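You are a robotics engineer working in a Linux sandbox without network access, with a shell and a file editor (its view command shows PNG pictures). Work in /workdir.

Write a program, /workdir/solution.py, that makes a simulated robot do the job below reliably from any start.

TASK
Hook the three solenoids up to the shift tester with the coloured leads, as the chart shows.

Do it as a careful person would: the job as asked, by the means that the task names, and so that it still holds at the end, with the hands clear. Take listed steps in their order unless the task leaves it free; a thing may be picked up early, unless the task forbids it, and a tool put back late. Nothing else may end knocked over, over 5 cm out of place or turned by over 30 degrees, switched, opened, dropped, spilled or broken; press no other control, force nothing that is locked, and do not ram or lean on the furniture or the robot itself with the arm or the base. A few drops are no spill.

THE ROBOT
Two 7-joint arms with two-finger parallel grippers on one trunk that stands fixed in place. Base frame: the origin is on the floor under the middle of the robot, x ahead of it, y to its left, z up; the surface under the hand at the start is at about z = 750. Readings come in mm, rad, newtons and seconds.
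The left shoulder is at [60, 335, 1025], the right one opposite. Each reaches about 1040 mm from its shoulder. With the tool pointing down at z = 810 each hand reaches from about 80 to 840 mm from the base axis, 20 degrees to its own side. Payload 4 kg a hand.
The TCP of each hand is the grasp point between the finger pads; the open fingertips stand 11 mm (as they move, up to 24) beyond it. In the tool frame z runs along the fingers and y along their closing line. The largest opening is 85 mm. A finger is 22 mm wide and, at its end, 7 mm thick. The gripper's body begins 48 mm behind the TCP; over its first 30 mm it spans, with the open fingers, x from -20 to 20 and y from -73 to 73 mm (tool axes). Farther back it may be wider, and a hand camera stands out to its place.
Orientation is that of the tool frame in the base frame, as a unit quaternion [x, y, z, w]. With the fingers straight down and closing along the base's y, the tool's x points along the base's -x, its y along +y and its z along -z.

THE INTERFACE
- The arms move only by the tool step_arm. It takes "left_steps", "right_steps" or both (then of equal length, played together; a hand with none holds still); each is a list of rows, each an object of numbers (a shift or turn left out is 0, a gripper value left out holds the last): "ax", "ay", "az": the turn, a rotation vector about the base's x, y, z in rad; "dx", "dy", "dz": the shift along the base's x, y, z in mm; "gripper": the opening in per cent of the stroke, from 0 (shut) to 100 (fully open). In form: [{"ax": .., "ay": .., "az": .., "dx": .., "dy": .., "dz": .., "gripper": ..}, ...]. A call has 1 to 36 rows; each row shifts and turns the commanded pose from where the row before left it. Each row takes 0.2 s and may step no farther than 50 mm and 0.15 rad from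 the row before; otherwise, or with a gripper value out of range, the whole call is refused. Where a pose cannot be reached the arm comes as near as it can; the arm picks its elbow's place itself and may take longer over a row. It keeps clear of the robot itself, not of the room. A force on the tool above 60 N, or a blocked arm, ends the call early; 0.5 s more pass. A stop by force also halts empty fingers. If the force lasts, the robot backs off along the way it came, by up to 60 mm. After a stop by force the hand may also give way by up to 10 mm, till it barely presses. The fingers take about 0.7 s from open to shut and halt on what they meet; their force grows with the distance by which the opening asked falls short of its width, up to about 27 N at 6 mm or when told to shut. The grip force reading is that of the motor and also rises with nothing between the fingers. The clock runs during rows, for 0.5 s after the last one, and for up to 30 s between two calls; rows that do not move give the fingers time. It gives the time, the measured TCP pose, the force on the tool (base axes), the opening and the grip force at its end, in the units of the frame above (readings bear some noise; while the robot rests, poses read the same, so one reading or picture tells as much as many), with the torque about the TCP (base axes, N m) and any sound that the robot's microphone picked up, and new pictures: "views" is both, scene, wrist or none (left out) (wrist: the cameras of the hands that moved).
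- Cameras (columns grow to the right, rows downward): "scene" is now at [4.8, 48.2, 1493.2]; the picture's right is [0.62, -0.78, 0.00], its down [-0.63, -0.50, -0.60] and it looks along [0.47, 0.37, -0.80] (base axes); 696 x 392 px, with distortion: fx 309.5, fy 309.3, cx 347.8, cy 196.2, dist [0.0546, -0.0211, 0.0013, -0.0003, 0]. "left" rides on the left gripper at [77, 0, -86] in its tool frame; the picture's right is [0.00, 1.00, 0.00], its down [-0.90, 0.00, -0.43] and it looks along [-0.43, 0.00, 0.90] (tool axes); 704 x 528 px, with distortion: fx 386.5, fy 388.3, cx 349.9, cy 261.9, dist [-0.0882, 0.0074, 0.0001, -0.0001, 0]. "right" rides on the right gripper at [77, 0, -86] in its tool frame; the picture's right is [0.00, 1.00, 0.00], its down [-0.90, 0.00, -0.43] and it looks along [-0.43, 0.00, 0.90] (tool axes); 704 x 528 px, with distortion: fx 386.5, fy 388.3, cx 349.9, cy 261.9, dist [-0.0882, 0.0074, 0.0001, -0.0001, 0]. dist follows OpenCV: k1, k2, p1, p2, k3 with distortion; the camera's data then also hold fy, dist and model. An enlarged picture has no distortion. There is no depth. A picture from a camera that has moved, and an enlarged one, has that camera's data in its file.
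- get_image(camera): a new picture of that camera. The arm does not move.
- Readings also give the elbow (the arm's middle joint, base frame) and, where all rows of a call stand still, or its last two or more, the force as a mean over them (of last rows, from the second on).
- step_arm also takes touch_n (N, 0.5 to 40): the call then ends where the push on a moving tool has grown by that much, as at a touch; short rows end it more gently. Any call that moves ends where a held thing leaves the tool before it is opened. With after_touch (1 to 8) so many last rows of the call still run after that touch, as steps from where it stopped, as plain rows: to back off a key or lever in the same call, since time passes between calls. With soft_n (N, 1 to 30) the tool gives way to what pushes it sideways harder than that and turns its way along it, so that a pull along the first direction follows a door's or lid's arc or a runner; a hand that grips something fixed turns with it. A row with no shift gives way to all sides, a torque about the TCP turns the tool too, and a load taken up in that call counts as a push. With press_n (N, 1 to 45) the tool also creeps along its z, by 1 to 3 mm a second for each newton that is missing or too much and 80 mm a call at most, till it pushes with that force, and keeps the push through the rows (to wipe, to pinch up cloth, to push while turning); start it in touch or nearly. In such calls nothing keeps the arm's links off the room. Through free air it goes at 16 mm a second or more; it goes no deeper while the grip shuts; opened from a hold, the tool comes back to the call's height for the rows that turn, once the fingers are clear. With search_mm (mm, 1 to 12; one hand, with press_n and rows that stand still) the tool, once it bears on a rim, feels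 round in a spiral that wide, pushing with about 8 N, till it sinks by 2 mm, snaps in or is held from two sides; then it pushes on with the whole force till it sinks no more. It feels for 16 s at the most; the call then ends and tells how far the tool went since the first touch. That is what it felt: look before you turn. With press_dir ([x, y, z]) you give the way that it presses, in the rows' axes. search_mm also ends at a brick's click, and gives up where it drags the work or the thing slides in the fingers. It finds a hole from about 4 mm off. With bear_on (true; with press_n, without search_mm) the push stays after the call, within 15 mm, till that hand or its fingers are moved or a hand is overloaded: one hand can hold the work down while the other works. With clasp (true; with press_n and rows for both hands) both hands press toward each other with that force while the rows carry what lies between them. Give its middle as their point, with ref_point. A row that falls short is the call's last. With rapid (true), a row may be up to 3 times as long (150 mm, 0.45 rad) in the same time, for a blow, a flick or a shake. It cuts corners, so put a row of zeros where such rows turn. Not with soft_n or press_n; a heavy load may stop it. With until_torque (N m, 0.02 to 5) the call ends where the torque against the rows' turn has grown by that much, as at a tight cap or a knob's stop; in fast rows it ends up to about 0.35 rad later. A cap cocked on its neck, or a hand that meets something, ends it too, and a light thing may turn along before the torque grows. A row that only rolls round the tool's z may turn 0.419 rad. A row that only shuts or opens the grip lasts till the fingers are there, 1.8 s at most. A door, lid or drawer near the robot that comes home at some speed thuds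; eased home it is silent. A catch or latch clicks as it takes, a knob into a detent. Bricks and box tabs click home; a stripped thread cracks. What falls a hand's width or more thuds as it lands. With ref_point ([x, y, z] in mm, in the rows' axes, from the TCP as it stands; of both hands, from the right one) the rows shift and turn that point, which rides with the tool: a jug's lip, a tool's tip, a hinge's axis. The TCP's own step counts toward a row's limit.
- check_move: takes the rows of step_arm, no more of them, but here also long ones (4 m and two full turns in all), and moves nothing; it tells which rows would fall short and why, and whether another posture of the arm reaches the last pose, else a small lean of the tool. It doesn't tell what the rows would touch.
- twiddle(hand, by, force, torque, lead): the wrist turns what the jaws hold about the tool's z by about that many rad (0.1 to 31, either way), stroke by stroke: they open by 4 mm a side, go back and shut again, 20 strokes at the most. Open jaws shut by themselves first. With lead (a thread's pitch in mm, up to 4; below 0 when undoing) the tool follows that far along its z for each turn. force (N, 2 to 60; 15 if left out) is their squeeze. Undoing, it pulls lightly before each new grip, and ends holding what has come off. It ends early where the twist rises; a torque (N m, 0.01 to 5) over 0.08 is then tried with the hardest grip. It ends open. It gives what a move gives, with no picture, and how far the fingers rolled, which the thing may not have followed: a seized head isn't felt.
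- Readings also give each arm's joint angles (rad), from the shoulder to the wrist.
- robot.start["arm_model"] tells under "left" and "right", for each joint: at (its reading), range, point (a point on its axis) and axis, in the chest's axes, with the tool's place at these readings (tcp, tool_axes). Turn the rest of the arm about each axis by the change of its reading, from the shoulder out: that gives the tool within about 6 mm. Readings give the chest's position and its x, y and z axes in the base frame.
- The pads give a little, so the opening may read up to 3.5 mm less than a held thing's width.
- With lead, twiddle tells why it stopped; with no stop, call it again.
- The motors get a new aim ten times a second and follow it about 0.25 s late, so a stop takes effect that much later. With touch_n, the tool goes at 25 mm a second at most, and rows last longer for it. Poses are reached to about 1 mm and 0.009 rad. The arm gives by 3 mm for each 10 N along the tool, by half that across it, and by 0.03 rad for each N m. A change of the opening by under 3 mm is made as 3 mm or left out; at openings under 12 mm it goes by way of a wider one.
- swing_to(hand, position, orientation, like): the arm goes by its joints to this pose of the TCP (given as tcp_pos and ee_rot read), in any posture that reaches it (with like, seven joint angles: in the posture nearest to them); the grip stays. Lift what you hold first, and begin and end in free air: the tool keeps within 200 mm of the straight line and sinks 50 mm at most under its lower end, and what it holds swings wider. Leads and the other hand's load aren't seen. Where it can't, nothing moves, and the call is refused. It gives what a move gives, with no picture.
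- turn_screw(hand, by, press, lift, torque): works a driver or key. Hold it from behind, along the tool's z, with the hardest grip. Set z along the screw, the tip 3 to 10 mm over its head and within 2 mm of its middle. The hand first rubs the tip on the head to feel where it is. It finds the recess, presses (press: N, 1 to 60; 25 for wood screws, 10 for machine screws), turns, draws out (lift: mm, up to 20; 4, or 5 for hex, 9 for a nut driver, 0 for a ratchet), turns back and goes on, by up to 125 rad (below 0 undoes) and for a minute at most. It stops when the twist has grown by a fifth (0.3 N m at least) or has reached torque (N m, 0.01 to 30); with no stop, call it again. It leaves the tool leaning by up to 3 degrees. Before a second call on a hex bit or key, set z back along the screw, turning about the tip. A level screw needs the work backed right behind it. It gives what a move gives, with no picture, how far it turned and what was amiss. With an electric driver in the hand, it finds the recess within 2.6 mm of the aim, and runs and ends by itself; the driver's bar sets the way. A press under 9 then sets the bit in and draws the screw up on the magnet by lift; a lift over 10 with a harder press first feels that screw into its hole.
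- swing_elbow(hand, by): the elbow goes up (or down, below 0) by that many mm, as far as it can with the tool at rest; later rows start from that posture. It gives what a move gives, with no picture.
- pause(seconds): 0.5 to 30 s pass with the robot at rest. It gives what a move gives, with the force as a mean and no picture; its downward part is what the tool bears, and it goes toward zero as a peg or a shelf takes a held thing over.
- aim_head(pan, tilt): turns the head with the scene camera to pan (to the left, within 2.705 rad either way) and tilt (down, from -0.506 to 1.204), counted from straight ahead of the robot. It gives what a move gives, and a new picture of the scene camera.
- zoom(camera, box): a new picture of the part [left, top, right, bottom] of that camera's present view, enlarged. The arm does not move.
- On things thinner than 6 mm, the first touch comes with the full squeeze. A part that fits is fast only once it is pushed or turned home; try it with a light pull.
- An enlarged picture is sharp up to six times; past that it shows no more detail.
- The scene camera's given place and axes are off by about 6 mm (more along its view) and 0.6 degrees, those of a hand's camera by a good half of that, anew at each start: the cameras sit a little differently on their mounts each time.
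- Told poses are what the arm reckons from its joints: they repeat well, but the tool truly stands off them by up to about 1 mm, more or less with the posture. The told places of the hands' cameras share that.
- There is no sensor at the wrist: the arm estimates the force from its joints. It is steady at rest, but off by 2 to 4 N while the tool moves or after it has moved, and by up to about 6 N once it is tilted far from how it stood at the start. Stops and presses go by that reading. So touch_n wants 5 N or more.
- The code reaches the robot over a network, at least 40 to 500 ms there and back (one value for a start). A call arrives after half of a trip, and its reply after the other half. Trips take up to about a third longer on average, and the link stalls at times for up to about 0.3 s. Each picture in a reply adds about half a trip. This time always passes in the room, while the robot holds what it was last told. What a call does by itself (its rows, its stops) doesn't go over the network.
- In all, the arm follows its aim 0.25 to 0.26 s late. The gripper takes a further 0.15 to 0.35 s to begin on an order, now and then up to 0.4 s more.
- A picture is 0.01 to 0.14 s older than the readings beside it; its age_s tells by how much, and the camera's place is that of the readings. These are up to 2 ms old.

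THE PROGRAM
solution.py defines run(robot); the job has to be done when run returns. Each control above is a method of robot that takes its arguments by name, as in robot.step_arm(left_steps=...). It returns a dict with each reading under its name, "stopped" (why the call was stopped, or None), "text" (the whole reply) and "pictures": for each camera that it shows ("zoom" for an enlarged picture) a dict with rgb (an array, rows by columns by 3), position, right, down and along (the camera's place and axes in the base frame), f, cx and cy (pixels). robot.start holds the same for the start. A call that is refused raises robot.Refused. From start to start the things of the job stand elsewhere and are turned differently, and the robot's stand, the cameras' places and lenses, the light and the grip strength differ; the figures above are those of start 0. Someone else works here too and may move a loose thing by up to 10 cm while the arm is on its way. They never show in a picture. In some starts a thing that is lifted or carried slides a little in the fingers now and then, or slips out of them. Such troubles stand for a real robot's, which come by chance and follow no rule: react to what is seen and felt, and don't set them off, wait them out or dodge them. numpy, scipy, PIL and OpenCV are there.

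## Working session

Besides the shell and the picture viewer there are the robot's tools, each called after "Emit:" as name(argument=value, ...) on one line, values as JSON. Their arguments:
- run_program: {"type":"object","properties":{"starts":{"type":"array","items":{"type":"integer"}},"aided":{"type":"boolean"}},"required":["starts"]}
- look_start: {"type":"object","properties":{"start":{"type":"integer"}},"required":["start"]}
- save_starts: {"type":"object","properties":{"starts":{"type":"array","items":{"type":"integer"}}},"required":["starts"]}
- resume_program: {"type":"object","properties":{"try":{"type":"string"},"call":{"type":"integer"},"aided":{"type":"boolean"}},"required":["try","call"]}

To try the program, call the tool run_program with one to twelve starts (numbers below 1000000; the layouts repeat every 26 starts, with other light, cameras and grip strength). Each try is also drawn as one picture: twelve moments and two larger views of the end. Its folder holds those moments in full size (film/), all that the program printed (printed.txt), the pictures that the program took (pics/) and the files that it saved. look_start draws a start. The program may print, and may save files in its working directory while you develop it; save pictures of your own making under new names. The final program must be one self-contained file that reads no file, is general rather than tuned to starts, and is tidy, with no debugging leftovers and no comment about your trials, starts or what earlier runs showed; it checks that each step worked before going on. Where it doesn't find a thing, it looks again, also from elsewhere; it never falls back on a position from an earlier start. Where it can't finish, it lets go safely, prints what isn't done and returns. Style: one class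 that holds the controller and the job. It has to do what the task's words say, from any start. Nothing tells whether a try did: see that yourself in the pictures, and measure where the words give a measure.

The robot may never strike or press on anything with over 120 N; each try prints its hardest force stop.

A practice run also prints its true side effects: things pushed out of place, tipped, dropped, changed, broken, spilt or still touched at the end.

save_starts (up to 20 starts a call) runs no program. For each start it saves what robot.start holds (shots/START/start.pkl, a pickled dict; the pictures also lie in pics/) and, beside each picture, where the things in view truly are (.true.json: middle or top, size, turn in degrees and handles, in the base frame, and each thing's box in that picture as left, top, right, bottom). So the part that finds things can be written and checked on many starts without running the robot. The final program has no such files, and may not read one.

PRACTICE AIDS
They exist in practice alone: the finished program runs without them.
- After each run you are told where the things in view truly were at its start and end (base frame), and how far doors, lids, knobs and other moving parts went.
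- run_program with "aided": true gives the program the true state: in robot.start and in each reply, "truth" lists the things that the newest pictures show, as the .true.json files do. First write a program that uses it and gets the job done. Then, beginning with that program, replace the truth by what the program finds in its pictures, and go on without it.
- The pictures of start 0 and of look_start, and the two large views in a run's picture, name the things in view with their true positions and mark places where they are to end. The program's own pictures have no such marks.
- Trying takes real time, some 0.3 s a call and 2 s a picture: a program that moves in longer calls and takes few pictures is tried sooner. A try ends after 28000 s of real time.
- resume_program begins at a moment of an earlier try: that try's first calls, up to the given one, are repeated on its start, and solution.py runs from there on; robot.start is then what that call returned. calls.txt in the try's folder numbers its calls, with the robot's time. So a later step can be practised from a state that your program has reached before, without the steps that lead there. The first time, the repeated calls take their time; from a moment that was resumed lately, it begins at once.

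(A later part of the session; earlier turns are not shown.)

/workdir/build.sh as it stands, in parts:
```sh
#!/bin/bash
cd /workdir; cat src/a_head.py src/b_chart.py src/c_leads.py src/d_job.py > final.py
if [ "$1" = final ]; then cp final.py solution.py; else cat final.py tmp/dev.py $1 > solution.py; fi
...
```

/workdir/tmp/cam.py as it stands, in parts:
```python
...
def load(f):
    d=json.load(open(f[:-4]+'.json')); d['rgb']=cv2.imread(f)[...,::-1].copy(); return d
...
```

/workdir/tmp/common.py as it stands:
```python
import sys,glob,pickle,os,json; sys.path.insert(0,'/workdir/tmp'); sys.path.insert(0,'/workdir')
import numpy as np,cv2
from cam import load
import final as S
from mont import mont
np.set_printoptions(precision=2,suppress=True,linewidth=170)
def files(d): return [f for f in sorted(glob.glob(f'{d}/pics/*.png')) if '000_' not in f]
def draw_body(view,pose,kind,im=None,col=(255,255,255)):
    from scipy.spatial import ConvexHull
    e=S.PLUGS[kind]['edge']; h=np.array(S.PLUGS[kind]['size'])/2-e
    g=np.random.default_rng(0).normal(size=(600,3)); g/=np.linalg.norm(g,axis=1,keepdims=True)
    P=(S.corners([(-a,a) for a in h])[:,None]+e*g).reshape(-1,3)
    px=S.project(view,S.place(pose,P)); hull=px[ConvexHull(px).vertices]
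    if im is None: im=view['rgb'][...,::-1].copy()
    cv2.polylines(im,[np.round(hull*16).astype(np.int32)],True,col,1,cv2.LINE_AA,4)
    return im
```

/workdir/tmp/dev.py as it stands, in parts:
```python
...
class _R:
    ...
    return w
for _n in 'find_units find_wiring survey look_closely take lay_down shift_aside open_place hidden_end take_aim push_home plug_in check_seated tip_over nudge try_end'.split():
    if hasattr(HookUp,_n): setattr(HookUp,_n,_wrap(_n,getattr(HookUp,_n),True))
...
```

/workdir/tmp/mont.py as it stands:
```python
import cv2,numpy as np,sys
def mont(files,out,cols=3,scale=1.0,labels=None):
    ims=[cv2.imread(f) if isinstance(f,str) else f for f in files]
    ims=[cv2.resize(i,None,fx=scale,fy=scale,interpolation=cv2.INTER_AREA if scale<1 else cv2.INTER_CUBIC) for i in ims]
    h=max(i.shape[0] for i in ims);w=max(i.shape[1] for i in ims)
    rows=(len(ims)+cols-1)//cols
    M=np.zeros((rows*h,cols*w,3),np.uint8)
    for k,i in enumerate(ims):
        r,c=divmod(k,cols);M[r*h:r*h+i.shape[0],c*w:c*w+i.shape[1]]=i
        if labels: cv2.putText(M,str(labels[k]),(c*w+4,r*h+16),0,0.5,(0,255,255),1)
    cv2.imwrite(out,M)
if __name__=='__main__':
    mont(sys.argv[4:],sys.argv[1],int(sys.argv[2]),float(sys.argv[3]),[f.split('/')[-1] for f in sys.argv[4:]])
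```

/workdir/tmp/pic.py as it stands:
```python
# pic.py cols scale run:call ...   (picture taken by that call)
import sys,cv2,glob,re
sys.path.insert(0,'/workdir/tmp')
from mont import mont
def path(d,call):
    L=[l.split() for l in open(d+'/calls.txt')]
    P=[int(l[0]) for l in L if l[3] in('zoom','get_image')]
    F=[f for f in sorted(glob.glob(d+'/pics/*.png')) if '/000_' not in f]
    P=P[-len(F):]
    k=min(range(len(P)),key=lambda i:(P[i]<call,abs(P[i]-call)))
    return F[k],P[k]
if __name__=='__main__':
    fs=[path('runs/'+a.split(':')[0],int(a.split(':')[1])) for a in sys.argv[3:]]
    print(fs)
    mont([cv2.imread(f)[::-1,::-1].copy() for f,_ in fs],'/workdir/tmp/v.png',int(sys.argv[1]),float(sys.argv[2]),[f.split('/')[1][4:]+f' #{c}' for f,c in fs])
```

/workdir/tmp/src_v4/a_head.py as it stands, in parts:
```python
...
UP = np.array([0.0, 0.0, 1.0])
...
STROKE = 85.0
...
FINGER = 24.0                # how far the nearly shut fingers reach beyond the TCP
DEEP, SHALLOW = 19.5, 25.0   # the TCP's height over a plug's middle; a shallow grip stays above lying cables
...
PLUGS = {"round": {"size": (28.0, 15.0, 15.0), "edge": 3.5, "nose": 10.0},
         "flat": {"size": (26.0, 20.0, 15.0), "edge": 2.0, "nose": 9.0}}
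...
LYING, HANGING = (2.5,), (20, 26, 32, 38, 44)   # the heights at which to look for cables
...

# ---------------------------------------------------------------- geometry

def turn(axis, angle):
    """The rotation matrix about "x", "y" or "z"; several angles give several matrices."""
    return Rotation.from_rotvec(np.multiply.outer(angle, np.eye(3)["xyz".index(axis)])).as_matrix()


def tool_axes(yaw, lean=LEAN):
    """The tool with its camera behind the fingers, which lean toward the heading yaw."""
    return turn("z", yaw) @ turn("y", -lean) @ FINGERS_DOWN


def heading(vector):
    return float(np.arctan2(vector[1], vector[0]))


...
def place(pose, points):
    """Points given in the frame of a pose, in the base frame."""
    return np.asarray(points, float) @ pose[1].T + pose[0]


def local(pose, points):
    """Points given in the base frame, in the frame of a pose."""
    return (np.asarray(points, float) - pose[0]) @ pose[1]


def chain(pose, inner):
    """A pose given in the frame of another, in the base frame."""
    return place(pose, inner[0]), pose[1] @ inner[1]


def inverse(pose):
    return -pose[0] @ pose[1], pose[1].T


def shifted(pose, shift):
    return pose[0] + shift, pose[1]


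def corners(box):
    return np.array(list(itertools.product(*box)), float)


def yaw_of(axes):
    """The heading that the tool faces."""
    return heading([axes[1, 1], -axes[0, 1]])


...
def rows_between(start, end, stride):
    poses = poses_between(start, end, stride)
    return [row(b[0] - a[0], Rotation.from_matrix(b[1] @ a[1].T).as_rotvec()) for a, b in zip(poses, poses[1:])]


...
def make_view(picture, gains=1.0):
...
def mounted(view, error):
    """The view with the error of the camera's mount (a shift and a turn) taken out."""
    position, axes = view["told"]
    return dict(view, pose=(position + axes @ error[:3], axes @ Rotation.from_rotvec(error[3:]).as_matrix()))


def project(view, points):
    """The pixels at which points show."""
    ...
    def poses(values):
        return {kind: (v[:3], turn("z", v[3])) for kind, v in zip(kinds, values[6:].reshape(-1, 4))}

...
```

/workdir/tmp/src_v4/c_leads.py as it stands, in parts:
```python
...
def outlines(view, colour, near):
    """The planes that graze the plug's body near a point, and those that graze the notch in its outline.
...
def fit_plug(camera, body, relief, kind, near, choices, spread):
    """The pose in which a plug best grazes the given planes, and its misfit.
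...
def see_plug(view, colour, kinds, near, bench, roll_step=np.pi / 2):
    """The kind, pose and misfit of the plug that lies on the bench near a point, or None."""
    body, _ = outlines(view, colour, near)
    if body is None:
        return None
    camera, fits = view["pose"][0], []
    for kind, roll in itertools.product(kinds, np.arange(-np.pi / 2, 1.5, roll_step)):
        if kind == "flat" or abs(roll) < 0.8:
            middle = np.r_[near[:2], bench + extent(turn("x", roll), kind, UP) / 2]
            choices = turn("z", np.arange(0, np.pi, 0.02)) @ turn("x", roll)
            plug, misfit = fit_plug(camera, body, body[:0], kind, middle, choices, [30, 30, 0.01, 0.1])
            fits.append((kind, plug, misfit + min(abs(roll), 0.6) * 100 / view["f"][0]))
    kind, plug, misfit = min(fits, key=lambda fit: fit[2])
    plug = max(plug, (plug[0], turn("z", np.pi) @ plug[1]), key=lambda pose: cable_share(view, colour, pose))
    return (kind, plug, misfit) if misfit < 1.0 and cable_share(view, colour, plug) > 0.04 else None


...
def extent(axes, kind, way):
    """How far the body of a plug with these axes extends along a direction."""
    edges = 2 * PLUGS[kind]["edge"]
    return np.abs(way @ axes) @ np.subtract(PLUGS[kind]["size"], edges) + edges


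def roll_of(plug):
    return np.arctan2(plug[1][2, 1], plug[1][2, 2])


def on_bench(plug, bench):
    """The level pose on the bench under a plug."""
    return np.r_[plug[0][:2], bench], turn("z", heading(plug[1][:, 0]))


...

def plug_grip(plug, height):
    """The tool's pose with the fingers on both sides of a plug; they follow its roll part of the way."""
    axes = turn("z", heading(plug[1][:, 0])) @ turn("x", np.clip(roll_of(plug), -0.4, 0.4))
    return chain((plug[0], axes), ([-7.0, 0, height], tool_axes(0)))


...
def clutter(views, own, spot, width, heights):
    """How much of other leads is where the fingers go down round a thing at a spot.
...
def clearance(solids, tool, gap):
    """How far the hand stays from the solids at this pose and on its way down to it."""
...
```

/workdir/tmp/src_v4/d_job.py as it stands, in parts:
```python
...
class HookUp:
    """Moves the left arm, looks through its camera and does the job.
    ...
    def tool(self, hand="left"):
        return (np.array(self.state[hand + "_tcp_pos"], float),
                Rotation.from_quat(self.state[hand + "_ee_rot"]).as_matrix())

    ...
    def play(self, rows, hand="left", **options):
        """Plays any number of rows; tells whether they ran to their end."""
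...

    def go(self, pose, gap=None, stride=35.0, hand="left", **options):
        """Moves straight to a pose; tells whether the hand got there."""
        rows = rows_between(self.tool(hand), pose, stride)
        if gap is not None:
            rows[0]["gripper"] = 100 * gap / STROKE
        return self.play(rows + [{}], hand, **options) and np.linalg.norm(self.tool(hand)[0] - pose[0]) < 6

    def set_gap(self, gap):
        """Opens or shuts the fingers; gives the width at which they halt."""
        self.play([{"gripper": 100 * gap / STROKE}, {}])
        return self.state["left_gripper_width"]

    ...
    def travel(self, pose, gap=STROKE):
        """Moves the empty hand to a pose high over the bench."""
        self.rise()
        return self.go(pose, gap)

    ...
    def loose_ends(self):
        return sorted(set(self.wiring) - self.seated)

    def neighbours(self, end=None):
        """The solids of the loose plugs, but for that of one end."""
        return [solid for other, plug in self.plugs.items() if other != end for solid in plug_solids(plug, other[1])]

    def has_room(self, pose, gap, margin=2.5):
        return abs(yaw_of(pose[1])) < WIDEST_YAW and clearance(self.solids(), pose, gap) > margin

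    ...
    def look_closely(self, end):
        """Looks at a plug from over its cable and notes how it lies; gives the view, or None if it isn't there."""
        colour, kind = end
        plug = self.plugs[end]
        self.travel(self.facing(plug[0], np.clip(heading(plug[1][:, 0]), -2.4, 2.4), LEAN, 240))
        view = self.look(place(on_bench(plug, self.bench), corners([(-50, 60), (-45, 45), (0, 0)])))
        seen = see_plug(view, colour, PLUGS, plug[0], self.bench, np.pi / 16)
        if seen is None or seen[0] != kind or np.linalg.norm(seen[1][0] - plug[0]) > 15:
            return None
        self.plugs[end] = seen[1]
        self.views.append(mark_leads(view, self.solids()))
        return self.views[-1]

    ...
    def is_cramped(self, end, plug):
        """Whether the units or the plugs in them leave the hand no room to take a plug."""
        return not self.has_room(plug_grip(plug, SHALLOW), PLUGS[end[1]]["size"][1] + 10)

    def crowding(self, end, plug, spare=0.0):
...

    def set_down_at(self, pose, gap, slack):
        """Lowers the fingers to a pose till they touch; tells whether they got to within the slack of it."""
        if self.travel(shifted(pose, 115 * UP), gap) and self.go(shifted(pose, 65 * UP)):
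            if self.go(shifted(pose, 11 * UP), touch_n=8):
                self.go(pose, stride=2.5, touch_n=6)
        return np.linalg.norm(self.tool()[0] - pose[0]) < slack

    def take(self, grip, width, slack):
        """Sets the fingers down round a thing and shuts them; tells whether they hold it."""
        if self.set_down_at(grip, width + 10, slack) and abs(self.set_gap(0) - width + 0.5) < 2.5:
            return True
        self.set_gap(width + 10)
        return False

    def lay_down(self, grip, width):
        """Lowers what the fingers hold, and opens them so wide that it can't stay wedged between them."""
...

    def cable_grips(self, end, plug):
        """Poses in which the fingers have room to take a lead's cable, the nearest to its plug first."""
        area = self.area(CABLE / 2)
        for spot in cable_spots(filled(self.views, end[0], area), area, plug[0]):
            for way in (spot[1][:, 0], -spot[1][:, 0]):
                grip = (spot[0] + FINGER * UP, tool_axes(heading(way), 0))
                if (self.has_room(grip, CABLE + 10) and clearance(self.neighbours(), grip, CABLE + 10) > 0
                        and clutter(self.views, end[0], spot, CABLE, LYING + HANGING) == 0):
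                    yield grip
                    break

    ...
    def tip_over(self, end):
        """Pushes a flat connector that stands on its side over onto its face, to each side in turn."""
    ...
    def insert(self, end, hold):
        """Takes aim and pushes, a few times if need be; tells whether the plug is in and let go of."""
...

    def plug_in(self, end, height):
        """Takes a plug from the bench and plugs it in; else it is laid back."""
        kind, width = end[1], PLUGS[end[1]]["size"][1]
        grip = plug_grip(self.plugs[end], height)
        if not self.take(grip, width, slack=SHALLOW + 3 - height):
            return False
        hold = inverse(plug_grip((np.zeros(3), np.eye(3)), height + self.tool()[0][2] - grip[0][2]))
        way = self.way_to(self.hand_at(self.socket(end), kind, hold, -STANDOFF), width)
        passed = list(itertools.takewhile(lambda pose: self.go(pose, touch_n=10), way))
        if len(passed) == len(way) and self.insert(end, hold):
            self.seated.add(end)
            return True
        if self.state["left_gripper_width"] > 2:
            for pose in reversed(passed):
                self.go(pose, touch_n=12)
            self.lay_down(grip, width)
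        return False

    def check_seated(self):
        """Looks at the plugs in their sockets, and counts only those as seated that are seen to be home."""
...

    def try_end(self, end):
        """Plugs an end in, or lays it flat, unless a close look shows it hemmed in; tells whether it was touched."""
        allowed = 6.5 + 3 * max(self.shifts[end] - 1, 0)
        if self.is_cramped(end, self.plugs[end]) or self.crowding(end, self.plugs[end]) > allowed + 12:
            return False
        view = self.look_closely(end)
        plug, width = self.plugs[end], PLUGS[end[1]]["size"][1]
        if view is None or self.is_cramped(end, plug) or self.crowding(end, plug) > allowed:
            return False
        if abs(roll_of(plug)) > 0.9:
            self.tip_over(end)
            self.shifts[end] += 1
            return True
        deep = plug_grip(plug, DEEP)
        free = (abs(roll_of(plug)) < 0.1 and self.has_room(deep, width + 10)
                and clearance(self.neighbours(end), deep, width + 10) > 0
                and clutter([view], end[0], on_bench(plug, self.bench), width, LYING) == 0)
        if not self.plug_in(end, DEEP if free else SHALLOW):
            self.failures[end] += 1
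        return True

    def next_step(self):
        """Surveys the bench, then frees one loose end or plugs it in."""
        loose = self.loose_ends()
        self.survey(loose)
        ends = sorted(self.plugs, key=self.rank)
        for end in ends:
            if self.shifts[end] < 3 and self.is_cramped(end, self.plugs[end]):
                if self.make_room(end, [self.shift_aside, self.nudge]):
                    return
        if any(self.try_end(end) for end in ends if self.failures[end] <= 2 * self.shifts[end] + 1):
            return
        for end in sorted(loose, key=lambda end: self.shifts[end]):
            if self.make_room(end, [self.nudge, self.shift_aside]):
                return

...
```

```bash
cd /workdir && cat > tmp/ed.py <<'E'
A,B,C,D=['/workdir/src/'+x for x in('a_head.py','b_chart.py','c_leads.py','d_job.py')]
def sub(p,a,b):
    s=open(p).read(); assert s.count(a)==1,(p,a,s.count(a)); open(p,'w').write(s.replace(a,b))
def cut(p,a,b,new):
    s=open(p).read(); i=s.index(a); j=s.index(b,i); open(p,'w').write(s[:i]+new+s[j:])
E
cat > tmp/res.py <<'E'


def resumed(robot):
    R=_R(robot); R.start=R.get_image(camera='left'); J=HookUp(R)
    J.__dict__.update(pickle.load(open('/workdir/'+STATE,'rb')) if 0 else pickle.loads(bytes.fromhex(STATE)))
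    return R,J
E
cat > tmp/mkres.sh <<'E'
#!/bin/bash
# mkres.sh RUN CALL body.py
cd /workdir; python3 -c "print('\nSTATE=%r'%open('runs/$1/state_%03d.pkl'%$2,'rb').read().hex())" > tmp/_state.py
cat tmp/_state.py tmp/res.py $3 > tmp/_extra.py; ./build.sh tmp/_extra.py
E
chmod +x tmp/mkres.sh
python3 - <<'E'
import sys; sys.path.insert(0,'tmp')
from ed import *
cut(C,'def plug_grip','\n\n# ------','''def gripped(plug):
    """A plug's pose once the fingers have shut on it: they follow its roll only part of the way."""
    return plug[0], turn("z", heading(plug[1][:, 0])) @ turn("x", np.clip(roll_of(plug), -0.45, 0.45))


def plug_grip(plug, height):
    """The tool's pose with the fingers on both sides of a plug, well back from its face."""
    return chain(gripped(plug), ([-9.5, 0, height], tool_axes(0)))


def edge_grip(plug, bench):
    """The tool's pose round a connector that its twisted cable holds on edge: one fingertip is on the bench."""
    pose = gripped(plug)
    height = FINGER + (bench - plug[0][2] + 21.5 * abs(np.sin(roll_of(pose)))) / np.cos(roll_of(pose))
    return chain(pose, ([-3.0, 0, height], tool_axes(0, 0)))
''')
cut(D,'    def set_down_at','    def take(self','''    def set_down_at(self, pose, gap, slack):
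        """Lowers the fingers to a pose till they touch; tells whether they got to within the slack of it."""
        back = np.cross(turn("z", yaw_of(pose[1]))[:, 0], pose[1][:, 1])
        above = shifted(pose, 25 * back)
        if self.travel(shifted(above, 90 * UP), gap) and self.go(shifted(above, 40 * UP)):
            if self.go_through([above, shifted(pose, 11 * back)], touch_n=8):
                self.go(pose, stride=2.5, touch_n=6)
        return np.linalg.norm(self.tool()[0] - pose[0]) < slack

''')
cut(D,'    def go(self','    def set_gap','''    def go(self, *poses, gap=None, stride=35.0, hand="left", **options):
        """Moves in straight lines through the poses; tells whether the hand got to the last."""
        rows = [step for a, b in zip((self.tool(hand), *poses), poses) for step in rows_between(a, b, stride)]
        if gap is not None:
            rows[0]["gripper"] = 100 * gap / STROKE
        return self.play(rows + [{}], hand, **options) and np.linalg.norm(self.tool(hand)[0] - poses[-1][0]) < 6

''')
sub(D,'self.go_through([above, shifted(pose, 11 * back)], touch_n=8)','self.go(above, shifted(pose, 11 * back), touch_n=8)')
sub(D,'return self.go(pose, gap)','return self.go(pose, gap=gap)')
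sub(D,'''    def plug_in(self, end, height):
        """Takes a plug from the bench and plugs it in; else it is laid back."""
        kind, width = end[1], PLUGS[end[1]]["size"][1]
        grip = plug_grip(self.plugs[end], height)
        if not self.take(grip, width, slack=SHALLOW + 3 - height):
            return False
        hold = inverse(plug_grip((np.zeros(3), np.eye(3)), height + self.tool()[0][2] - grip[0][2]))
''','''    def plug_in(self, end, grip):
        """Takes a plug from the bench and plugs it in; else it is laid back."""
        kind, width = end[1], PLUGS[end[1]]["size"][1]
        plug = gripped(self.plugs[end])
        if not self.take(grip, width, slack=max(SHALLOW + 3 - local(plug, grip[0])[2], 4)):
            return False
        hold = chain(inverse(shifted(grip, (self.tool()[0] - grip[0]) @ plug[1][:, 2] * plug[1][:, 2])), plug)
''')
cut(D,'        if abs(roll_of(plug)) > 0.9:','    def next_step','''        if abs(roll_of(plug)) > 1.25:
            self.tip_over(end)
            self.shifts[end] += 1
        elif not self.plug_in(end, self.best_grip(end, view)):
            self.failures[end] += 1
        return True

''')
sub(D,'''    def try_end(self''','''    def best_grip(self, end, view):
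        """The deepest grip on a plug for which a close view shows room."""
        plug, width = self.plugs[end], PLUGS[end[1]]["size"][1]
        if end[1] == "flat" and abs(roll_of(plug)) > 0.5 and self.has_room(edge_grip(plug, self.bench), width + 10):
            return edge_grip(plug, self.bench)
        deep = plug_grip(plug, DEEP)
        free = (abs(roll_of(plug)) < 0.1 and self.has_room(deep, width + 10)
                and clearance(self.neighbours(end), deep, width + 10) > 0
                and clutter([view], end[0], on_bench(plug, self.bench), width, LYING) == 0)
        return deep if free else plug_grip(plug, SHALLOW)

    def try_end(self''')
sub(D,'''        plug, width = self.plugs[end], PLUGS[end[1]]["size"][1]
        if view is None or''','''        plug = self.plugs[end]
        if view is None or''')
E
cat > tmp/x2.py <<'E'
def run(robot):
    R,J=resumed(robot)
    for _ in range(3):
        if J.loose_ends(): J.next_step()
    J.check_seated(); print(J.loose_ends())
E
tmp/mkres.sh 017_start36 424 tmp/x2.py
```

```text
(no output)
```

Emit:
resume_program(try="runs/017_start36", call=424, aided=true)

```text
start 36: the program crashed; ended at 791 s after 1 calls; force stops 0; side effects: none; picture: runs/018_start36/film.png
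truly, at the start (base frame, mm): red test lead middle [581.0, 423.0, 754.0]; red round-pin plug middle [527.0, 617.0, 757.0], turned 5.0 degrees; red flat connector middle [596.0, 232.0, 758.0], turned 160.0 degrees; yellow test lead middle [577.0, 410.0, 754.0]; yellow round-pin plug middle [629.0, 615.0, 757.0], turned -14.0 degrees; yellow flat connector middle [532.0, 204.0, 757.0], turned 170.0 degrees; blue test lead middle [604.0, 339.0, 755.0]; blue round-pin plug middle [559.0, 539.0, 758.0], turned 3.0 degrees; blue flat connector middle [662.0, 141.0, 757.0], turned -169.0 degrees; scored rotor middle [620.0, -130.0, 787.0], turned -90.0 degrees
truly, at the end (base frame, mm): red test lead middle [617.0, 343.0, 770.0]; red round-pin plug middle [696.0, 490.0, 798.0], turned -89.0 degrees; red flat connector middle [695.0, 215.0, 798.0], turned -90.0 degrees; yellow test lead middle [612.0, 302.0, 773.0]; yellow round-pin plug middle [696.0, 445.0, 798.0], turned -90.0 degrees; yellow flat connector middle [695.0, 170.0, 798.0], turned -90.0 degrees; blue test lead middle [586.0, 312.0, 764.0]; blue round-pin plug middle [696.0, 400.0, 798.0], turned -90.0 degrees; blue flat connector middle [541.0, 152.0, 762.0], turned -147.0 degrees; scored rotor middle [620.0, -130.0, 787.0], turned -90.0 degrees; pump cover middle [600.0, -310.0, 799.0], turned -90.0 degrees; new rotor middle [600.0, -310.0, 796.0], turned -90.0 degrees; flange nut middle [600.0, -260.0, 801.0], turned -90.0 degrees; hook-up chart middle [936.0, 348.0, 908.0], turned -89.0 degrees
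Traceback (most recent call last):
  File "solution.py", line 1227, in run
    R,J=resumed(robot)
        ~~~~~~~^^^^^^^
  File "solution.py", line 1223, in resumed
    R=_R(robot); R.start=R.get_image(camera='left'); J=HookUp(R)
                                                       ~~~~~~^^^
  File "solution.py", line 642, in __init__
    self.lens_in_tool = chain(inverse(self.tool()), self.lens["told"])
                                      ~~~~~~~~~^^
  File "solution.py", line 659, in tool
    return (np.array(self.state[hand + "_tcp_pos"], float),
                     ~~~~~~~~~~^^^^^^^^^^^^^^^^^^^
KeyError: 'left_tcp_pos'
```

```bash
cd /workdir && sed -i "s/R.start=R.get_image(camera='left');/R.start={**robot.start,'pictures':R.get_image(camera='left')['pictures']};/" tmp/res.py && tmp/mkres.sh 017_start36 424 tmp/x2.py
```

```text
(no output)
```

Emit:
resume_program(try="runs/017_start36", call=424, aided=true)

```text
start 36: the program ran to its end; ended at 881 s after 50 calls; force stops 0; side effects: none; picture: runs/019_start36/film.png
truly, at the start (base frame, mm): red test lead middle [581.0, 423.0, 754.0]; red round-pin plug middle [527.0, 617.0, 757.0], turned 5.0 degrees; red flat connector middle [596.0, 232.0, 758.0], turned 160.0 degrees; yellow test lead middle [577.0, 410.0, 754.0]; yellow round-pin plug middle [629.0, 615.0, 757.0], turned -14.0 degrees; yellow flat connector middle [532.0, 204.0, 757.0], turned 170.0 degrees; blue test lead middle [604.0, 339.0, 755.0]; blue round-pin plug middle [559.0, 539.0, 758.0], turned 3.0 degrees; blue flat connector middle [662.0, 141.0, 757.0], turned -169.0 degrees; scored rotor middle [620.0, -130.0, 787.0], turned -90.0 degrees
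truly, at the end (base frame, mm): red test lead middle [617.0, 343.0, 770.0]; red round-pin plug middle [696.0, 490.0, 798.0], turned -89.0 degrees; red flat connector middle [695.0, 215.0, 798.0], turned -90.0 degrees; yellow test lead middle [612.0, 302.0, 772.0]; yellow round-pin plug middle [696.0, 445.0, 798.0], turned -90.0 degrees; yellow flat connector middle [695.0, 170.0, 798.0], turned -90.0 degrees; blue test lead middle [588.0, 310.0, 764.0]; blue round-pin plug middle [696.0, 400.0, 798.0], turned -90.0 degrees; blue flat connector middle [548.0, 146.0, 762.0], turned -147.0 degrees; hook-up chart middle [936.0, 348.0, 908.0], turned -89.0 degrees; scored rotor middle [620.0, -130.0, 787.0], turned -90.0 degrees; pump cover middle [600.0, -310.0, 799.0], turned -90.0 degrees; new rotor middle [600.0, -310.0, 796.0], turned -90.0 degrees; flange nut middle [600.0, -260.0, 801.0], turned -90.0 degrees
[('blue', 'flat')]
```

```bash
cd /workdir && grep -v "  T [ry]\|T blue r" runs/019_start36/log.txt | cut -c1-170 | head -70
```

```text
#1 get_image
=== step at call 1 seated [('blue', 'round'), ('red', 'flat'), ('red', 'round'), ('yellow', 'flat'), ('yellow', 'round')] cpu 1
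> survey  
  #2 792s p[520.7, 212.0, 889.7] F[-0.9, -0.4, -0.9] w29.2/0.1 
  #3 796s p[490.2, 329.2, 1089.9] F[-0.2, 0.5, 0.5] w85.2/0.0 
  #4 get_image
  #5 799s p[409.5, 499.6, 1079.2] F[-0.4, 0.2, -0.1] w85.2/0.1 
  #6 get_image
  #7 803s p[540.2, 158.9, 1059.8] F[-0.1, 0.2, 0.7] w85.2/0.1 
  #8 get_image
< survey view view view {('blue', 'flat'):<[542.1, 150.3, 757.3] ypr[-1.002, 0.0, 0.0]>} 
> try_end (blue, flat) <[542.1, 150.3, 757.3] ypr[-1.002, 0.0, 0.0]>
  > look_closely (blue, flat) 
    #9 806s p[524.6, 175.9, 898.6] F[-0.2, 2.3, 0.1] w85.2/0.1 
    #10 zoom 
      T blue flat connector [541.0, 152.0, 762.0] -147.0 90
  < look_closely view <[542.3, 149.3, 761.4] ypr[-0.962, 0.0, -0.785]> crowd 0
  > plug_in (blue, flat) <[548.2, 157.2, 780.8] ypr[2.18, 0.0, -2.692]> <[542.3, 149.3, 761.4] ypr[-0.962, 0.0, -0.785]>
    > take <[548.2, 157.2, 780.8] ypr[2.18, 0.0, -2.692]> 20.00 
      #11 809s p[557.5, 162.4, 893.7] F[-0.6, -0.3, -1.5] w30.4/0.0 
      #12 810s p[556.5, 164.2, 842.7] F[-1.5, -1.7, -2.2] w30.4/0.0 
      #13 813s p[552.1, 159.5, 790.9] F[-0.9, -0.5, -1.5] w30.4/0.1 
      #14 815s p[548.7, 156.7, 780.6] F[-1.0, -0.4, -1.3] w30.4/0.2 
      #15 817s p[548.8, 156.7, 780.9] F[-1.4, -0.2, -0.7] w15.2/42.7 
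      #16 818s p[548.4, 156.9, 780.9] F[-1.1, -0.2, -1.2] w30.0/0.0 
    < take False 
  < plug_in False 
< try_end True <[542.3, 149.3, 761.4] ypr[-0.962, 0.0, -0.785]> crowd 0
=== step at call 16 seated [('blue', 'round'), ('red', 'flat'), ('red', 'round'), ('yellow', 'flat'), ('yellow', 'round')] cpu 2
> survey  
  #17 820s p[548.3, 157.1, 890.3] F[-1.1, -2.4, -2.0] w30.0/0.1 
  #18 823s p[489.6, 329.1, 1090.4] F[0.4, -0.4, -0.8] w85.2/0.0 
  #19 get_image
  #20 826s p[409.1, 499.9, 1078.8] F[-0.2, -0.6, 0.4] w85.2/0.0 
  #21 get_image
  #22 830s p[540.3, 158.5, 1060.0] F[-1.6, 0.6, 0.4] w85.2/0.0 
  #23 get_image
< survey view view view {('blue', 'flat'):<[542.2, 146.5, 757.3] ypr[-1.102, 0.0, 0.0]>} 
> try_end (blue, flat) <[542.2, 146.5, 757.3] ypr[-1.102, 0.0, 0.0]>
  > look_closely (blue, flat) 
    #24 833s p[528.6, 173.3, 898.3] F[0.2, 0.4, -0.6] w85.2/0.1 
    #25 zoom 
      T blue flat connector [542.0, 149.0, 762.0] -150.0 90
  < look_closely view <[542.1, 146.0, 761.4] ypr[-1.042, 0.0, -0.785]> crowd 0
  > plug_in (blue, flat) <[548.7, 153.3, 780.8] ypr[2.1, 0.0, -2.692]> <[542.1, 146.0, 761.4] ypr[-1.042, 0.0, -0.785]>
    > take <[548.7, 153.3, 780.8] ypr[2.1, 0.0, -2.692]> 20.00 
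      #26 836s p[558.0, 157.8, 893.6] F[-1.6, -1.0, -1.7] w30.0/0.1 
      #27 837s p[558.0, 159.4, 843.2] F[-1.1, -0.2, -1.5] w30.0/0.0 
      #28 840s p[552.5, 155.8, 790.9] F[-0.5, -1.0, -2.2] w30.0/0.0 
      #29 842s p[548.6, 153.4, 781.0] F[-0.8, -0.7, -0.1] w30.0/0.1 
      #30 844s p[548.6, 153.3, 781.0] F[0.1, -0.7, -0.8] w15.2/42.7 
      #31 846s p[548.7, 153.3, 781.0] F[0.0, -0.7, -0.8] w30.0/0.0 
    < take False 
  < plug_in False 
< try_end True <[542.1, 146.0, 761.4] ypr[-1.042, 0.0, -0.785]> crowd 0
=== step at call 31 seated [('blue', 'round'), ('red', 'flat'), ('red', 'round'), ('yellow', 'flat'), ('yellow', 'round')] cpu 3
> survey  
  #32 847s p[548.2, 152.7, 889.5] F[-1.8, -0.7, -2.2] w30.0/0.0 
  #33 850s p[490.2, 330.3, 1090.2] F[-0.3, 0.4, 0.2] w84.8/0.0 
  #34 get_image
  #35 853s p[409.5, 499.7, 1079.8] F[-0.6, -0.8, -0.4] w84.8/0.0 
  #36 get_image
  #37 857s p[539.8, 159.4, 1059.7] F[-1.1, 1.2, 0.7] w84.8/0.0 
  #38 get_image
< survey view view view {('blue', 'flat'):<[544.6, 145.4, 757.3] ypr[-1.102, 0.0, 0.0]>} 
> nudge (blue, flat) <[544.6, 145.4, 757.3] ypr[-1.102, 0.0, 0.0]>
  > look_closely (blue, flat) 
    #39 861s p[530.0, 171.2, 897.9] F[0.6, 1.4, -1.1] w84.8/0.0 
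    #40 zoom 
      T blue flat connector [544.0, 148.0, 762.0] -149.0 90
```

```bash
cd /workdir && ls runs | tail -3 && cat > tmp/t15.py <<'E'
from common import *
from pic import path
d='runs/017_start36'; st=pickle.load(open(d+'/state_424.pkl','rb')); ims=[]
for call,near in ((433,[542.4,149.4,761]),(523,[592.3,131.5,761])):
    v=S.mounted(S.make_view(load(path(d,call)[0]),st['gains']),st['mount']); near=np.array(near)
    body,_=S.outlines(v,'blue',near); out=[]
    for roll in np.arange(-1.5,1.6,.1):
        mid=np.r_[near[:2],st['bench']+S.extent(S.turn('x',roll),'flat',S.UP)/2]
        p,m=S.fit_plug(v['pose'][0],body,body[:0],'flat',mid,S.turn('z',np.arange(-1.6,-.4,.01))@S.turn('x',roll),[30,30,.01,.1]); out.append((m,roll,p))
    print([f'{r:.1f}:{m:.2f}' for m,r,p in out])
    m,r,p=min(out,key=lambda o:o[0]); im=v['rgb'][...,::-1].copy(); im=(255*(im/255.)**.7).astype('u1'); raw=im.copy()
    c=S.corners([(-12.4,12.4),(-9.4,9.4),(-6.9,6.9)]); px=S.project(v,S.place(p,c))
    for i in range(8):
        for j in range(i):
            if (c[i]!=c[j]).sum()==1: cv2.line(im,tuple(px[i].round().astype(int)),tuple(px[j].round().astype(int)),(255,255,255),1,cv2.LINE_AA)
    u,w=px.mean(0).astype(int)
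    ims+=[cv2.resize(x[w-150:w+150,u-110:u+110][::-1,::-1],None,fx=1.6,fy=1.6) for x in (raw,im)]
mont(ims,'tmp/v.png',4,1.0,['']*4)
E
python3 tmp/t15.py
```

```text
017_start49
018_start36
019_start36
['-1.5:1.05', '-1.4:1.06', '-1.3:1.11', '-1.2:1.17', '-1.1:1.15', '-1.0:1.12', '-0.9:1.06', '-0.8:0.98', '-0.7:0.92', '-0.6:0.87', '-0.5:0.82', '-0.4:0.79', '-0.3:0.79', '-0.2:0.88', '-0.1:0.92', '0.0:0.90', '0.1:0.89', '0.2:0.90', '0.3:0.86', '0.4:0.80', '0.5:0.72', '0.6:0.63', '0.7:0.52', '0.8:0.41', '0.9:0.34', '1.0:0.58', '1.1:0.83', '1.2:1.06', '1.3:1.21', '1.4:1.26', '1.5:1.18']
['-1.5:0.84', '-1.4:0.93', '-1.3:1.03', '-1.2:1.10', '-1.1:1.16', '-1.0:1.17', '-0.9:1.15', '-0.8:1.08', '-0.7:0.99', '-0.6:0.94', '-0.5:0.91', '-0.4:0.88', '-0.3:0.88', '-0.2:0.89', '-0.1:0.92', '0.0:0.93', '0.1:0.94', '0.2:0.97', '0.3:0.99', '0.4:0.96', '0.5:0.88', '0.6:0.79', '0.7:0.69', '0.8:0.58', '0.9:0.47', '1.0:0.37', '1.1:0.44', '1.2:0.68', '1.3:0.86', '1.4:0.93', '1.5:0.90']
```

View /workdir/tmp/v.png

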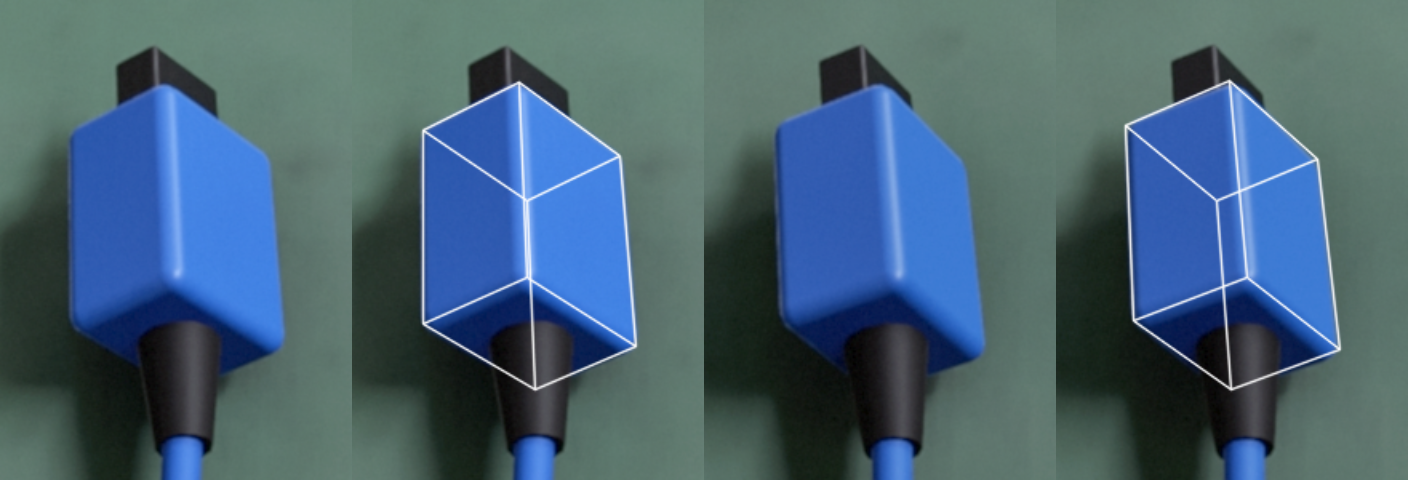

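```bash
cd /workdir && python3 - <<'E'
import sys; sys.path.insert(0,'tmp')
from ed import *
sub(C,'(plug[0], turn("z", np.pi) @ plug[1])','(plug[0], plug[1] @ turn("z", np.pi))')
sub(D,'self.bench, np.pi / 16)','self.bench, np.pi / 32)')
E
tmp/mkres.sh 017_start36 424 tmp/x2.py
```

```text
(no output)
```

Emit:
resume_program(try="runs/017_start36", call=424, aided=true)

```text
start 36: the program ran to its end; ended at 910 s after 60 calls; force stops 0; side effects: none; picture: runs/020_start36/film.png
truly, at the start (base frame, mm): red test lead middle [581.0, 423.0, 754.0]; red round-pin plug middle [527.0, 617.0, 757.0], turned 5.0 degrees; red flat connector middle [596.0, 232.0, 758.0], turned 160.0 degrees; yellow test lead middle [577.0, 410.0, 754.0]; yellow round-pin plug middle [629.0, 615.0, 757.0], turned -14.0 degrees; yellow flat connector middle [532.0, 204.0, 757.0], turned 170.0 degrees; blue test lead middle [604.0, 339.0, 755.0]; blue round-pin plug middle [559.0, 539.0, 758.0], turned 3.0 degrees; blue flat connector middle [662.0, 141.0, 757.0], turned -169.0 degrees; scored rotor middle [620.0, -130.0, 787.0], turned -90.0 degrees
truly, at the end (base frame, mm): red test lead middle [617.0, 343.0, 770.0]; red round-pin plug middle [696.0, 490.0, 798.0], turned -89.0 degrees; red flat connector middle [695.0, 215.0, 798.0], turned -90.0 degrees; yellow test lead middle [612.0, 302.0, 771.0]; yellow round-pin plug middle [696.0, 445.0, 798.0], turned -90.0 degrees; yellow flat connector middle [695.0, 170.0, 798.0], turned -90.0 degrees; blue test lead middle [587.0, 313.0, 763.0]; blue round-pin plug middle [696.0, 400.0, 798.0], turned -90.0 degrees; blue flat connector middle [545.0, 154.0, 762.0], turned -140.0 degrees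; hook-up chart middle [936.0, 348.0, 908.0], turned -89.0 degrees; scored rotor middle [620.0, -130.0, 787.0], turned -90.0 degrees; pump cover middle [600.0, -310.0, 799.0], turned -90.0 degrees; new rotor middle [600.0, -310.0, 796.0], turned -90.0 degrees; flange nut middle [600.0, -260.0, 801.0], turned -90.0 degrees
[('blue', 'flat')]
```

```bash
cd /workdir && grep -v "  T [ry]\|T blue r" runs/020_start36/log.txt | cut -c1-170 | sed -n 17,60p
```

```text
  < look_closely view <[542.0, 149.6, 761.5] ypr[-0.982, 0.0, 0.884]> crowd 0
  > plug_in (blue, flat) <[532.6, 146.9, 780.8] ypr[2.16, 0.0, 2.692]> <[542.0, 149.6, 761.5] ypr[-0.982, 0.0, 0.884]>
    > take <[532.6, 146.9, 780.8] ypr[2.16, 0.0, 2.692]> 20.00 
      #11 809s p[523.9, 141.7, 893.5] F[-0.1, 0.5, 1.7] w30.4/0.0 
      #12 810s p[523.4, 140.0, 842.7] F[-1.5, -0.3, 0.4] w30.4/0.1 
      #13 813s p[528.6, 144.7, 790.3] F[-1.0, 0.6, 1.2] w30.4/0.0 
      #14 815s p[532.9, 147.0, 781.1] F[-0.8, 0.3, 1.6] w30.4/0.0 
      #15 817s p[533.2, 147.1, 781.7] F[-0.9, -0.1, 3.0] w22.4/42.8 
      #16 818s p[533.1, 147.1, 781.6] F[-1.4, -0.4, 1.2] w29.6/0.2 
    < take False 
  < plug_in False 
< try_end True <[542.0, 149.6, 761.5] ypr[-0.982, 0.0, 0.884]> crowd 0
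=== step at call 16 seated [('blue', 'round'), ('red', 'flat'), ('red', 'round'), ('yellow', 'flat'), ('yellow', 'round')] cpu 2
> survey  
  #17 820s p[533.2, 146.9, 890.0] F[-1.0, -0.9, 0.7] w29.6/0.2 
  #18 823s p[488.7, 328.7, 1089.3] F[-0.3, -0.5, -0.5] w85.2/0.1 
  #19 get_image
  #20 826s p[409.0, 500.0, 1079.9] F[-0.7, -0.9, 0.7] w85.2/0.0 
  #21 get_image
  #22 830s p[540.6, 158.7, 1060.0] F[-1.2, 0.4, 1.3] w85.2/0.0 
  #23 get_image
< survey view view view {('blue', 'flat'):<[541.8, 149.2, 757.3] ypr[-1.022, 0.0, 0.0]>} 
> try_end (blue, flat) <[541.8, 149.2, 757.3] ypr[-1.022, 0.0, 0.0]>
  > look_closely (blue, flat) 
    #24 834s p[525.8, 174.8, 898.4] F[-1.2, 0.1, 0.0] w85.2/0.1 
    #25 zoom 
      T blue flat connector [541.0, 152.0, 762.0] -148.0 90
  < look_closely view <[541.9, 149.0, 761.4] ypr[-1.002, 0.0, 0.785]> crowd 0
  > plug_in (blue, flat) <[532.4, 146.4, 780.8] ypr[2.14, 0.0, 2.692]> <[541.9, 149.0, 761.4] ypr[-1.002, 0.0, 0.785]>
    > take <[532.4, 146.4, 780.8] ypr[2.14, 0.0, 2.692]> 20.00 
      #26 836s p[523.1, 140.6, 893.0] F[-0.4, 1.3, 1.3] w29.6/0.0 
      #27 838s p[523.2, 140.7, 843.6] F[-1.4, -0.9, 1.8] w29.6/0.0 
      #28 841s p[528.7, 144.0, 791.1] F[-0.9, -0.4, 0.6] w29.6/0.1 
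      #29 843s p[531.9, 146.1, 780.0] F[-0.3, 0.3, 2.5] w29.6/0.0 
      #30 845s p[532.0, 146.2, 780.4] F[0.1, 1.0, 3.6] w21.6/42.7 
    < take True 
    #31 848s p[532.0, 145.7, 839.5] F[0.2, 0.8, -1.0] w21.2/43.3 
    #32 855s p[615.1, 259.3, 839.9] F[0.5, -0.5, -0.4] w21.2/42.7 
    #33 857s p[639.8, 259.2, 839.8] F[-2.4, -0.7, -0.1] w21.2/42.8 
    #34 858s p[640.1, 258.6, 818.6] F[-0.5, -1.0, -0.6] w21.2/42.8 
    > take_aim (blue, flat) <[-3.0, 0.0, 21.4] ypr[3.142, 0.0, 3.142]> 
      #35 zoom 
      T blue flat connector [640.0, 259.0, 798.0] -90.0 91
        fit <[-3.2, -0.6, 3.0] ypr[-0.0, -0.01, -0.0]> 0.197
```

```bash
cd /workdir && grep -v "  T [ry]\|T blue r" runs/020_start36/log.txt | cut -c1-170 | sed -n 61,85p; python3 tmp/pic.py 2 0.7 020_start36:35 020_start36:50
```

```text
      < see_held None 
    < take_aim (None, None) 
    #36 860s p[640.9, 259.2, 819.4] F[-0.2, -0.3, -0.7] w21.2/42.8 
    #37 862s p[639.8, 259.5, 840.3] F[-0.1, -0.1, -0.5] w21.2/42.6 
    #38 864s p[615.9, 259.1, 839.8] F[0.0, 0.8, -0.2] w21.2/42.7 
    #39 870s p[532.2, 146.5, 839.4] F[1.4, 2.3, 0.1] w21.2/42.9 
    > lay_down <[532.4, 146.4, 780.8] ypr[2.14, 0.0, 2.692]> 20.00 
      #40 874s p[532.0, 145.5, 782.1] F[-1.0, 0.1, 2.1] w21.2/42.9 
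      #41 876s p[532.0, 145.5, 782.3] F[-1.0, 0.1, 2.2] w45.6/0.1 
    < lay_down None 
  < plug_in False 
< try_end True <[541.9, 149.0, 761.4] ypr[-1.002, 0.0, 0.785]> crowd 0
=== step at call 41 seated [('blue', 'round'), ('red', 'flat'), ('red', 'round'), ('yellow', 'flat'), ('yellow', 'round')] cpu 4
> survey  
  #42 877s p[531.7, 145.4, 890.4] F[-1.2, -0.1, 1.2] w45.6/0.0 
  #43 880s p[489.8, 329.4, 1089.3] F[-0.8, 0.5, 0.0] w85.2/0.0 
  #44 get_image
  #45 883s p[409.2, 499.4, 1080.1] F[0.1, -1.1, -0.2] w85.2/0.1 
  #46 get_image
  #47 887s p[540.3, 158.9, 1059.8] F[-0.4, 0.7, 0.8] w85.2/0.1 
  #48 get_image
< survey view view view {('blue', 'flat'):<[540.3, 148.5, 757.3] ypr[-1.002, 0.0, 0.0]>} 
> nudge (blue, flat) <[540.3, 148.5, 757.3] ypr[-1.002, 0.0, 0.0]>
  > look_closely (blue, flat) 
    #49 890s p[523.1, 174.0, 898.5] F[0.0, 0.7, 0.0] w85.2/0.0 
[('runs/020_start36/pics/475_left.png', 425), ('runs/020_start36/pics/475_left.png', 425)]
```

View /workdir/tmp/v.png

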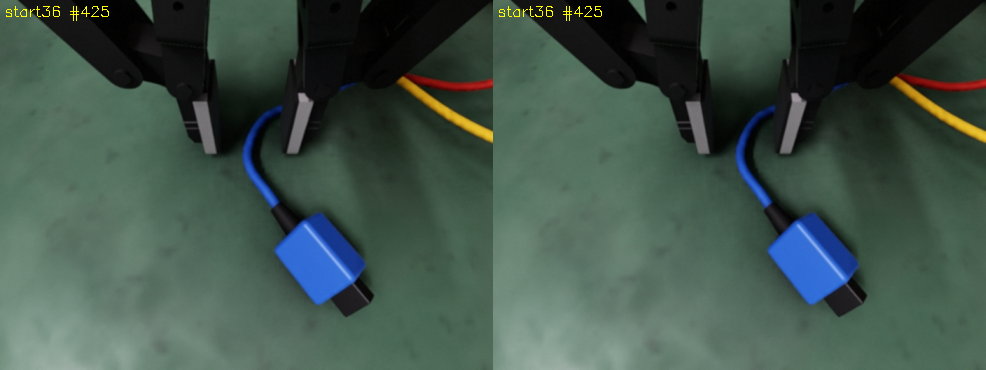

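```bash
cd /workdir && python3 tmp/pic.py 2 0.8 020_start36:459
```

```text
[('runs/020_start36/pics/510_zoom.png', 459)]
```

View /workdir/tmp/v.png

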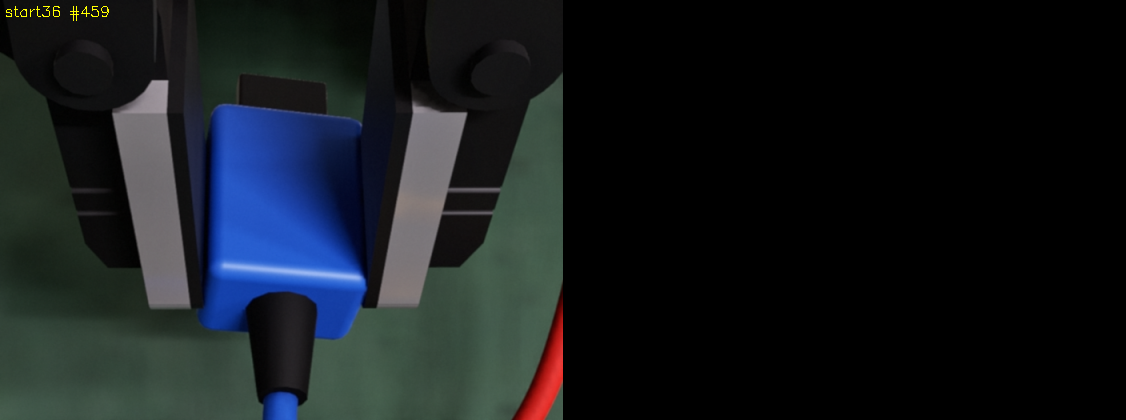

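```bash
cd /workdir && python3 - <<'E'
import sys; sys.path.insert(0,'tmp')
from ed import *
sub(D,'abs(self.set_gap(0) - width + 0.5) < 2.5:','-3 < self.set_gap(0) - width < 3.5:')
sub(D,'''        return not self.has_room(plug_grip(plug, SHALLOW), PLUGS[end[1]]["size"][1] + 10)
''','''        gap = PLUGS[end[1]]["size"][1] + 10
        return not all(self.has_room(plug_grip(pose, SHALLOW), gap) for pose in (plug, on_bench(plug, plug[0][2])))
''')
sub(D,'''    def cable_grips(self''','''    def press_flat(self, kind, hold):
        """Presses a plug that the fingers have caught askew flat on the bench; gives its new pose in the hand."""
        spot = on_bench(chain(self.tool(), hold), self.bench + PLUGS[kind]["size"][2] / 2)
        level = chain(spot, inverse(hold))
        if self.go(shifted(level, 7 * UP), stride=10, touch_n=10):
            self.go(shifted(level, -6 * UP), stride=2, touch_n=12)
        return chain(inverse(self.tool()), shifted(spot, (self.tool()[0] - level[0]) * [1, 1, 0]))

    def cable_grips(self''')
cut(D,'''        hold = chain(inverse(shifted(grip''','''        way = self.way_to''','''        up = plug[1][:, 2]
        hold = chain(inverse(shifted(grip, (self.tool()[0] - grip[0]) @ up * up)), plug)
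        if self.state["left_gripper_width"] > width + 0.9:
            hold = self.press_flat(kind, hold)
            self.go(shifted(self.tool(), 4 * UP))
            if self.state["left_gripper_width"] > width + 1.3:
                self.lay_down(self.tool(), width)
                return False
''')
E
sed -i "s/take lay_down shift_aside/take press_flat lay_down shift_aside/" tmp/dev.py; sed -i 's/range(3)/range(2)/' tmp/x2.py; tmp/mkres.sh 017_start36 424 tmp/x2.py
```

```text
(no output)
```

Emit:
resume_program(try="runs/017_start36", call=424, aided=true)

```text
start 36: the program ran to its end; ended at 917 s after 59 calls; force stops 0; side effects: none; picture: runs/021_start36/film.png
truly, at the start (base frame, mm): red test lead middle [581.0, 423.0, 754.0]; red round-pin plug middle [527.0, 617.0, 757.0], turned 5.0 degrees; red flat connector middle [596.0, 232.0, 758.0], turned 160.0 degrees; yellow test lead middle [577.0, 410.0, 754.0]; yellow round-pin plug middle [629.0, 615.0, 757.0], turned -14.0 degrees; yellow flat connector middle [532.0, 204.0, 757.0], turned 170.0 degrees; blue test lead middle [604.0, 339.0, 755.0]; blue round-pin plug middle [559.0, 539.0, 758.0], turned 3.0 degrees; blue flat connector middle [662.0, 141.0, 757.0], turned -169.0 degrees; scored rotor middle [620.0, -130.0, 787.0], turned -90.0 degrees
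truly, at the end (base frame, mm): red test lead middle [617.0, 343.0, 769.0]; red round-pin plug middle [696.0, 490.0, 798.0], turned -89.0 degrees; red flat connector middle [695.0, 215.0, 798.0], turned -90.0 degrees; yellow test lead middle [612.0, 302.0, 771.0]; yellow round-pin plug middle [696.0, 445.0, 798.0], turned -90.0 degrees; yellow flat connector middle [695.0, 170.0, 798.0], turned -90.0 degrees; blue test lead middle [586.0, 315.0, 763.0]; blue round-pin plug middle [696.0, 400.0, 798.0], turned -90.0 degrees; blue flat connector middle [545.0, 159.0, 760.0], turned -54.0 degrees; hook-up chart middle [936.0, 348.0, 908.0], turned -89.0 degrees; scored rotor middle [620.0, -130.0, 787.0], turned -90.0 degrees; pump cover middle [600.0, -310.0, 799.0], turned -90.0 degrees; new rotor middle [600.0, -310.0, 796.0], turned -90.0 degrees; flange nut middle [600.0, -260.0, 801.0], turned -90.0 degrees
[('blue', 'flat')]
```

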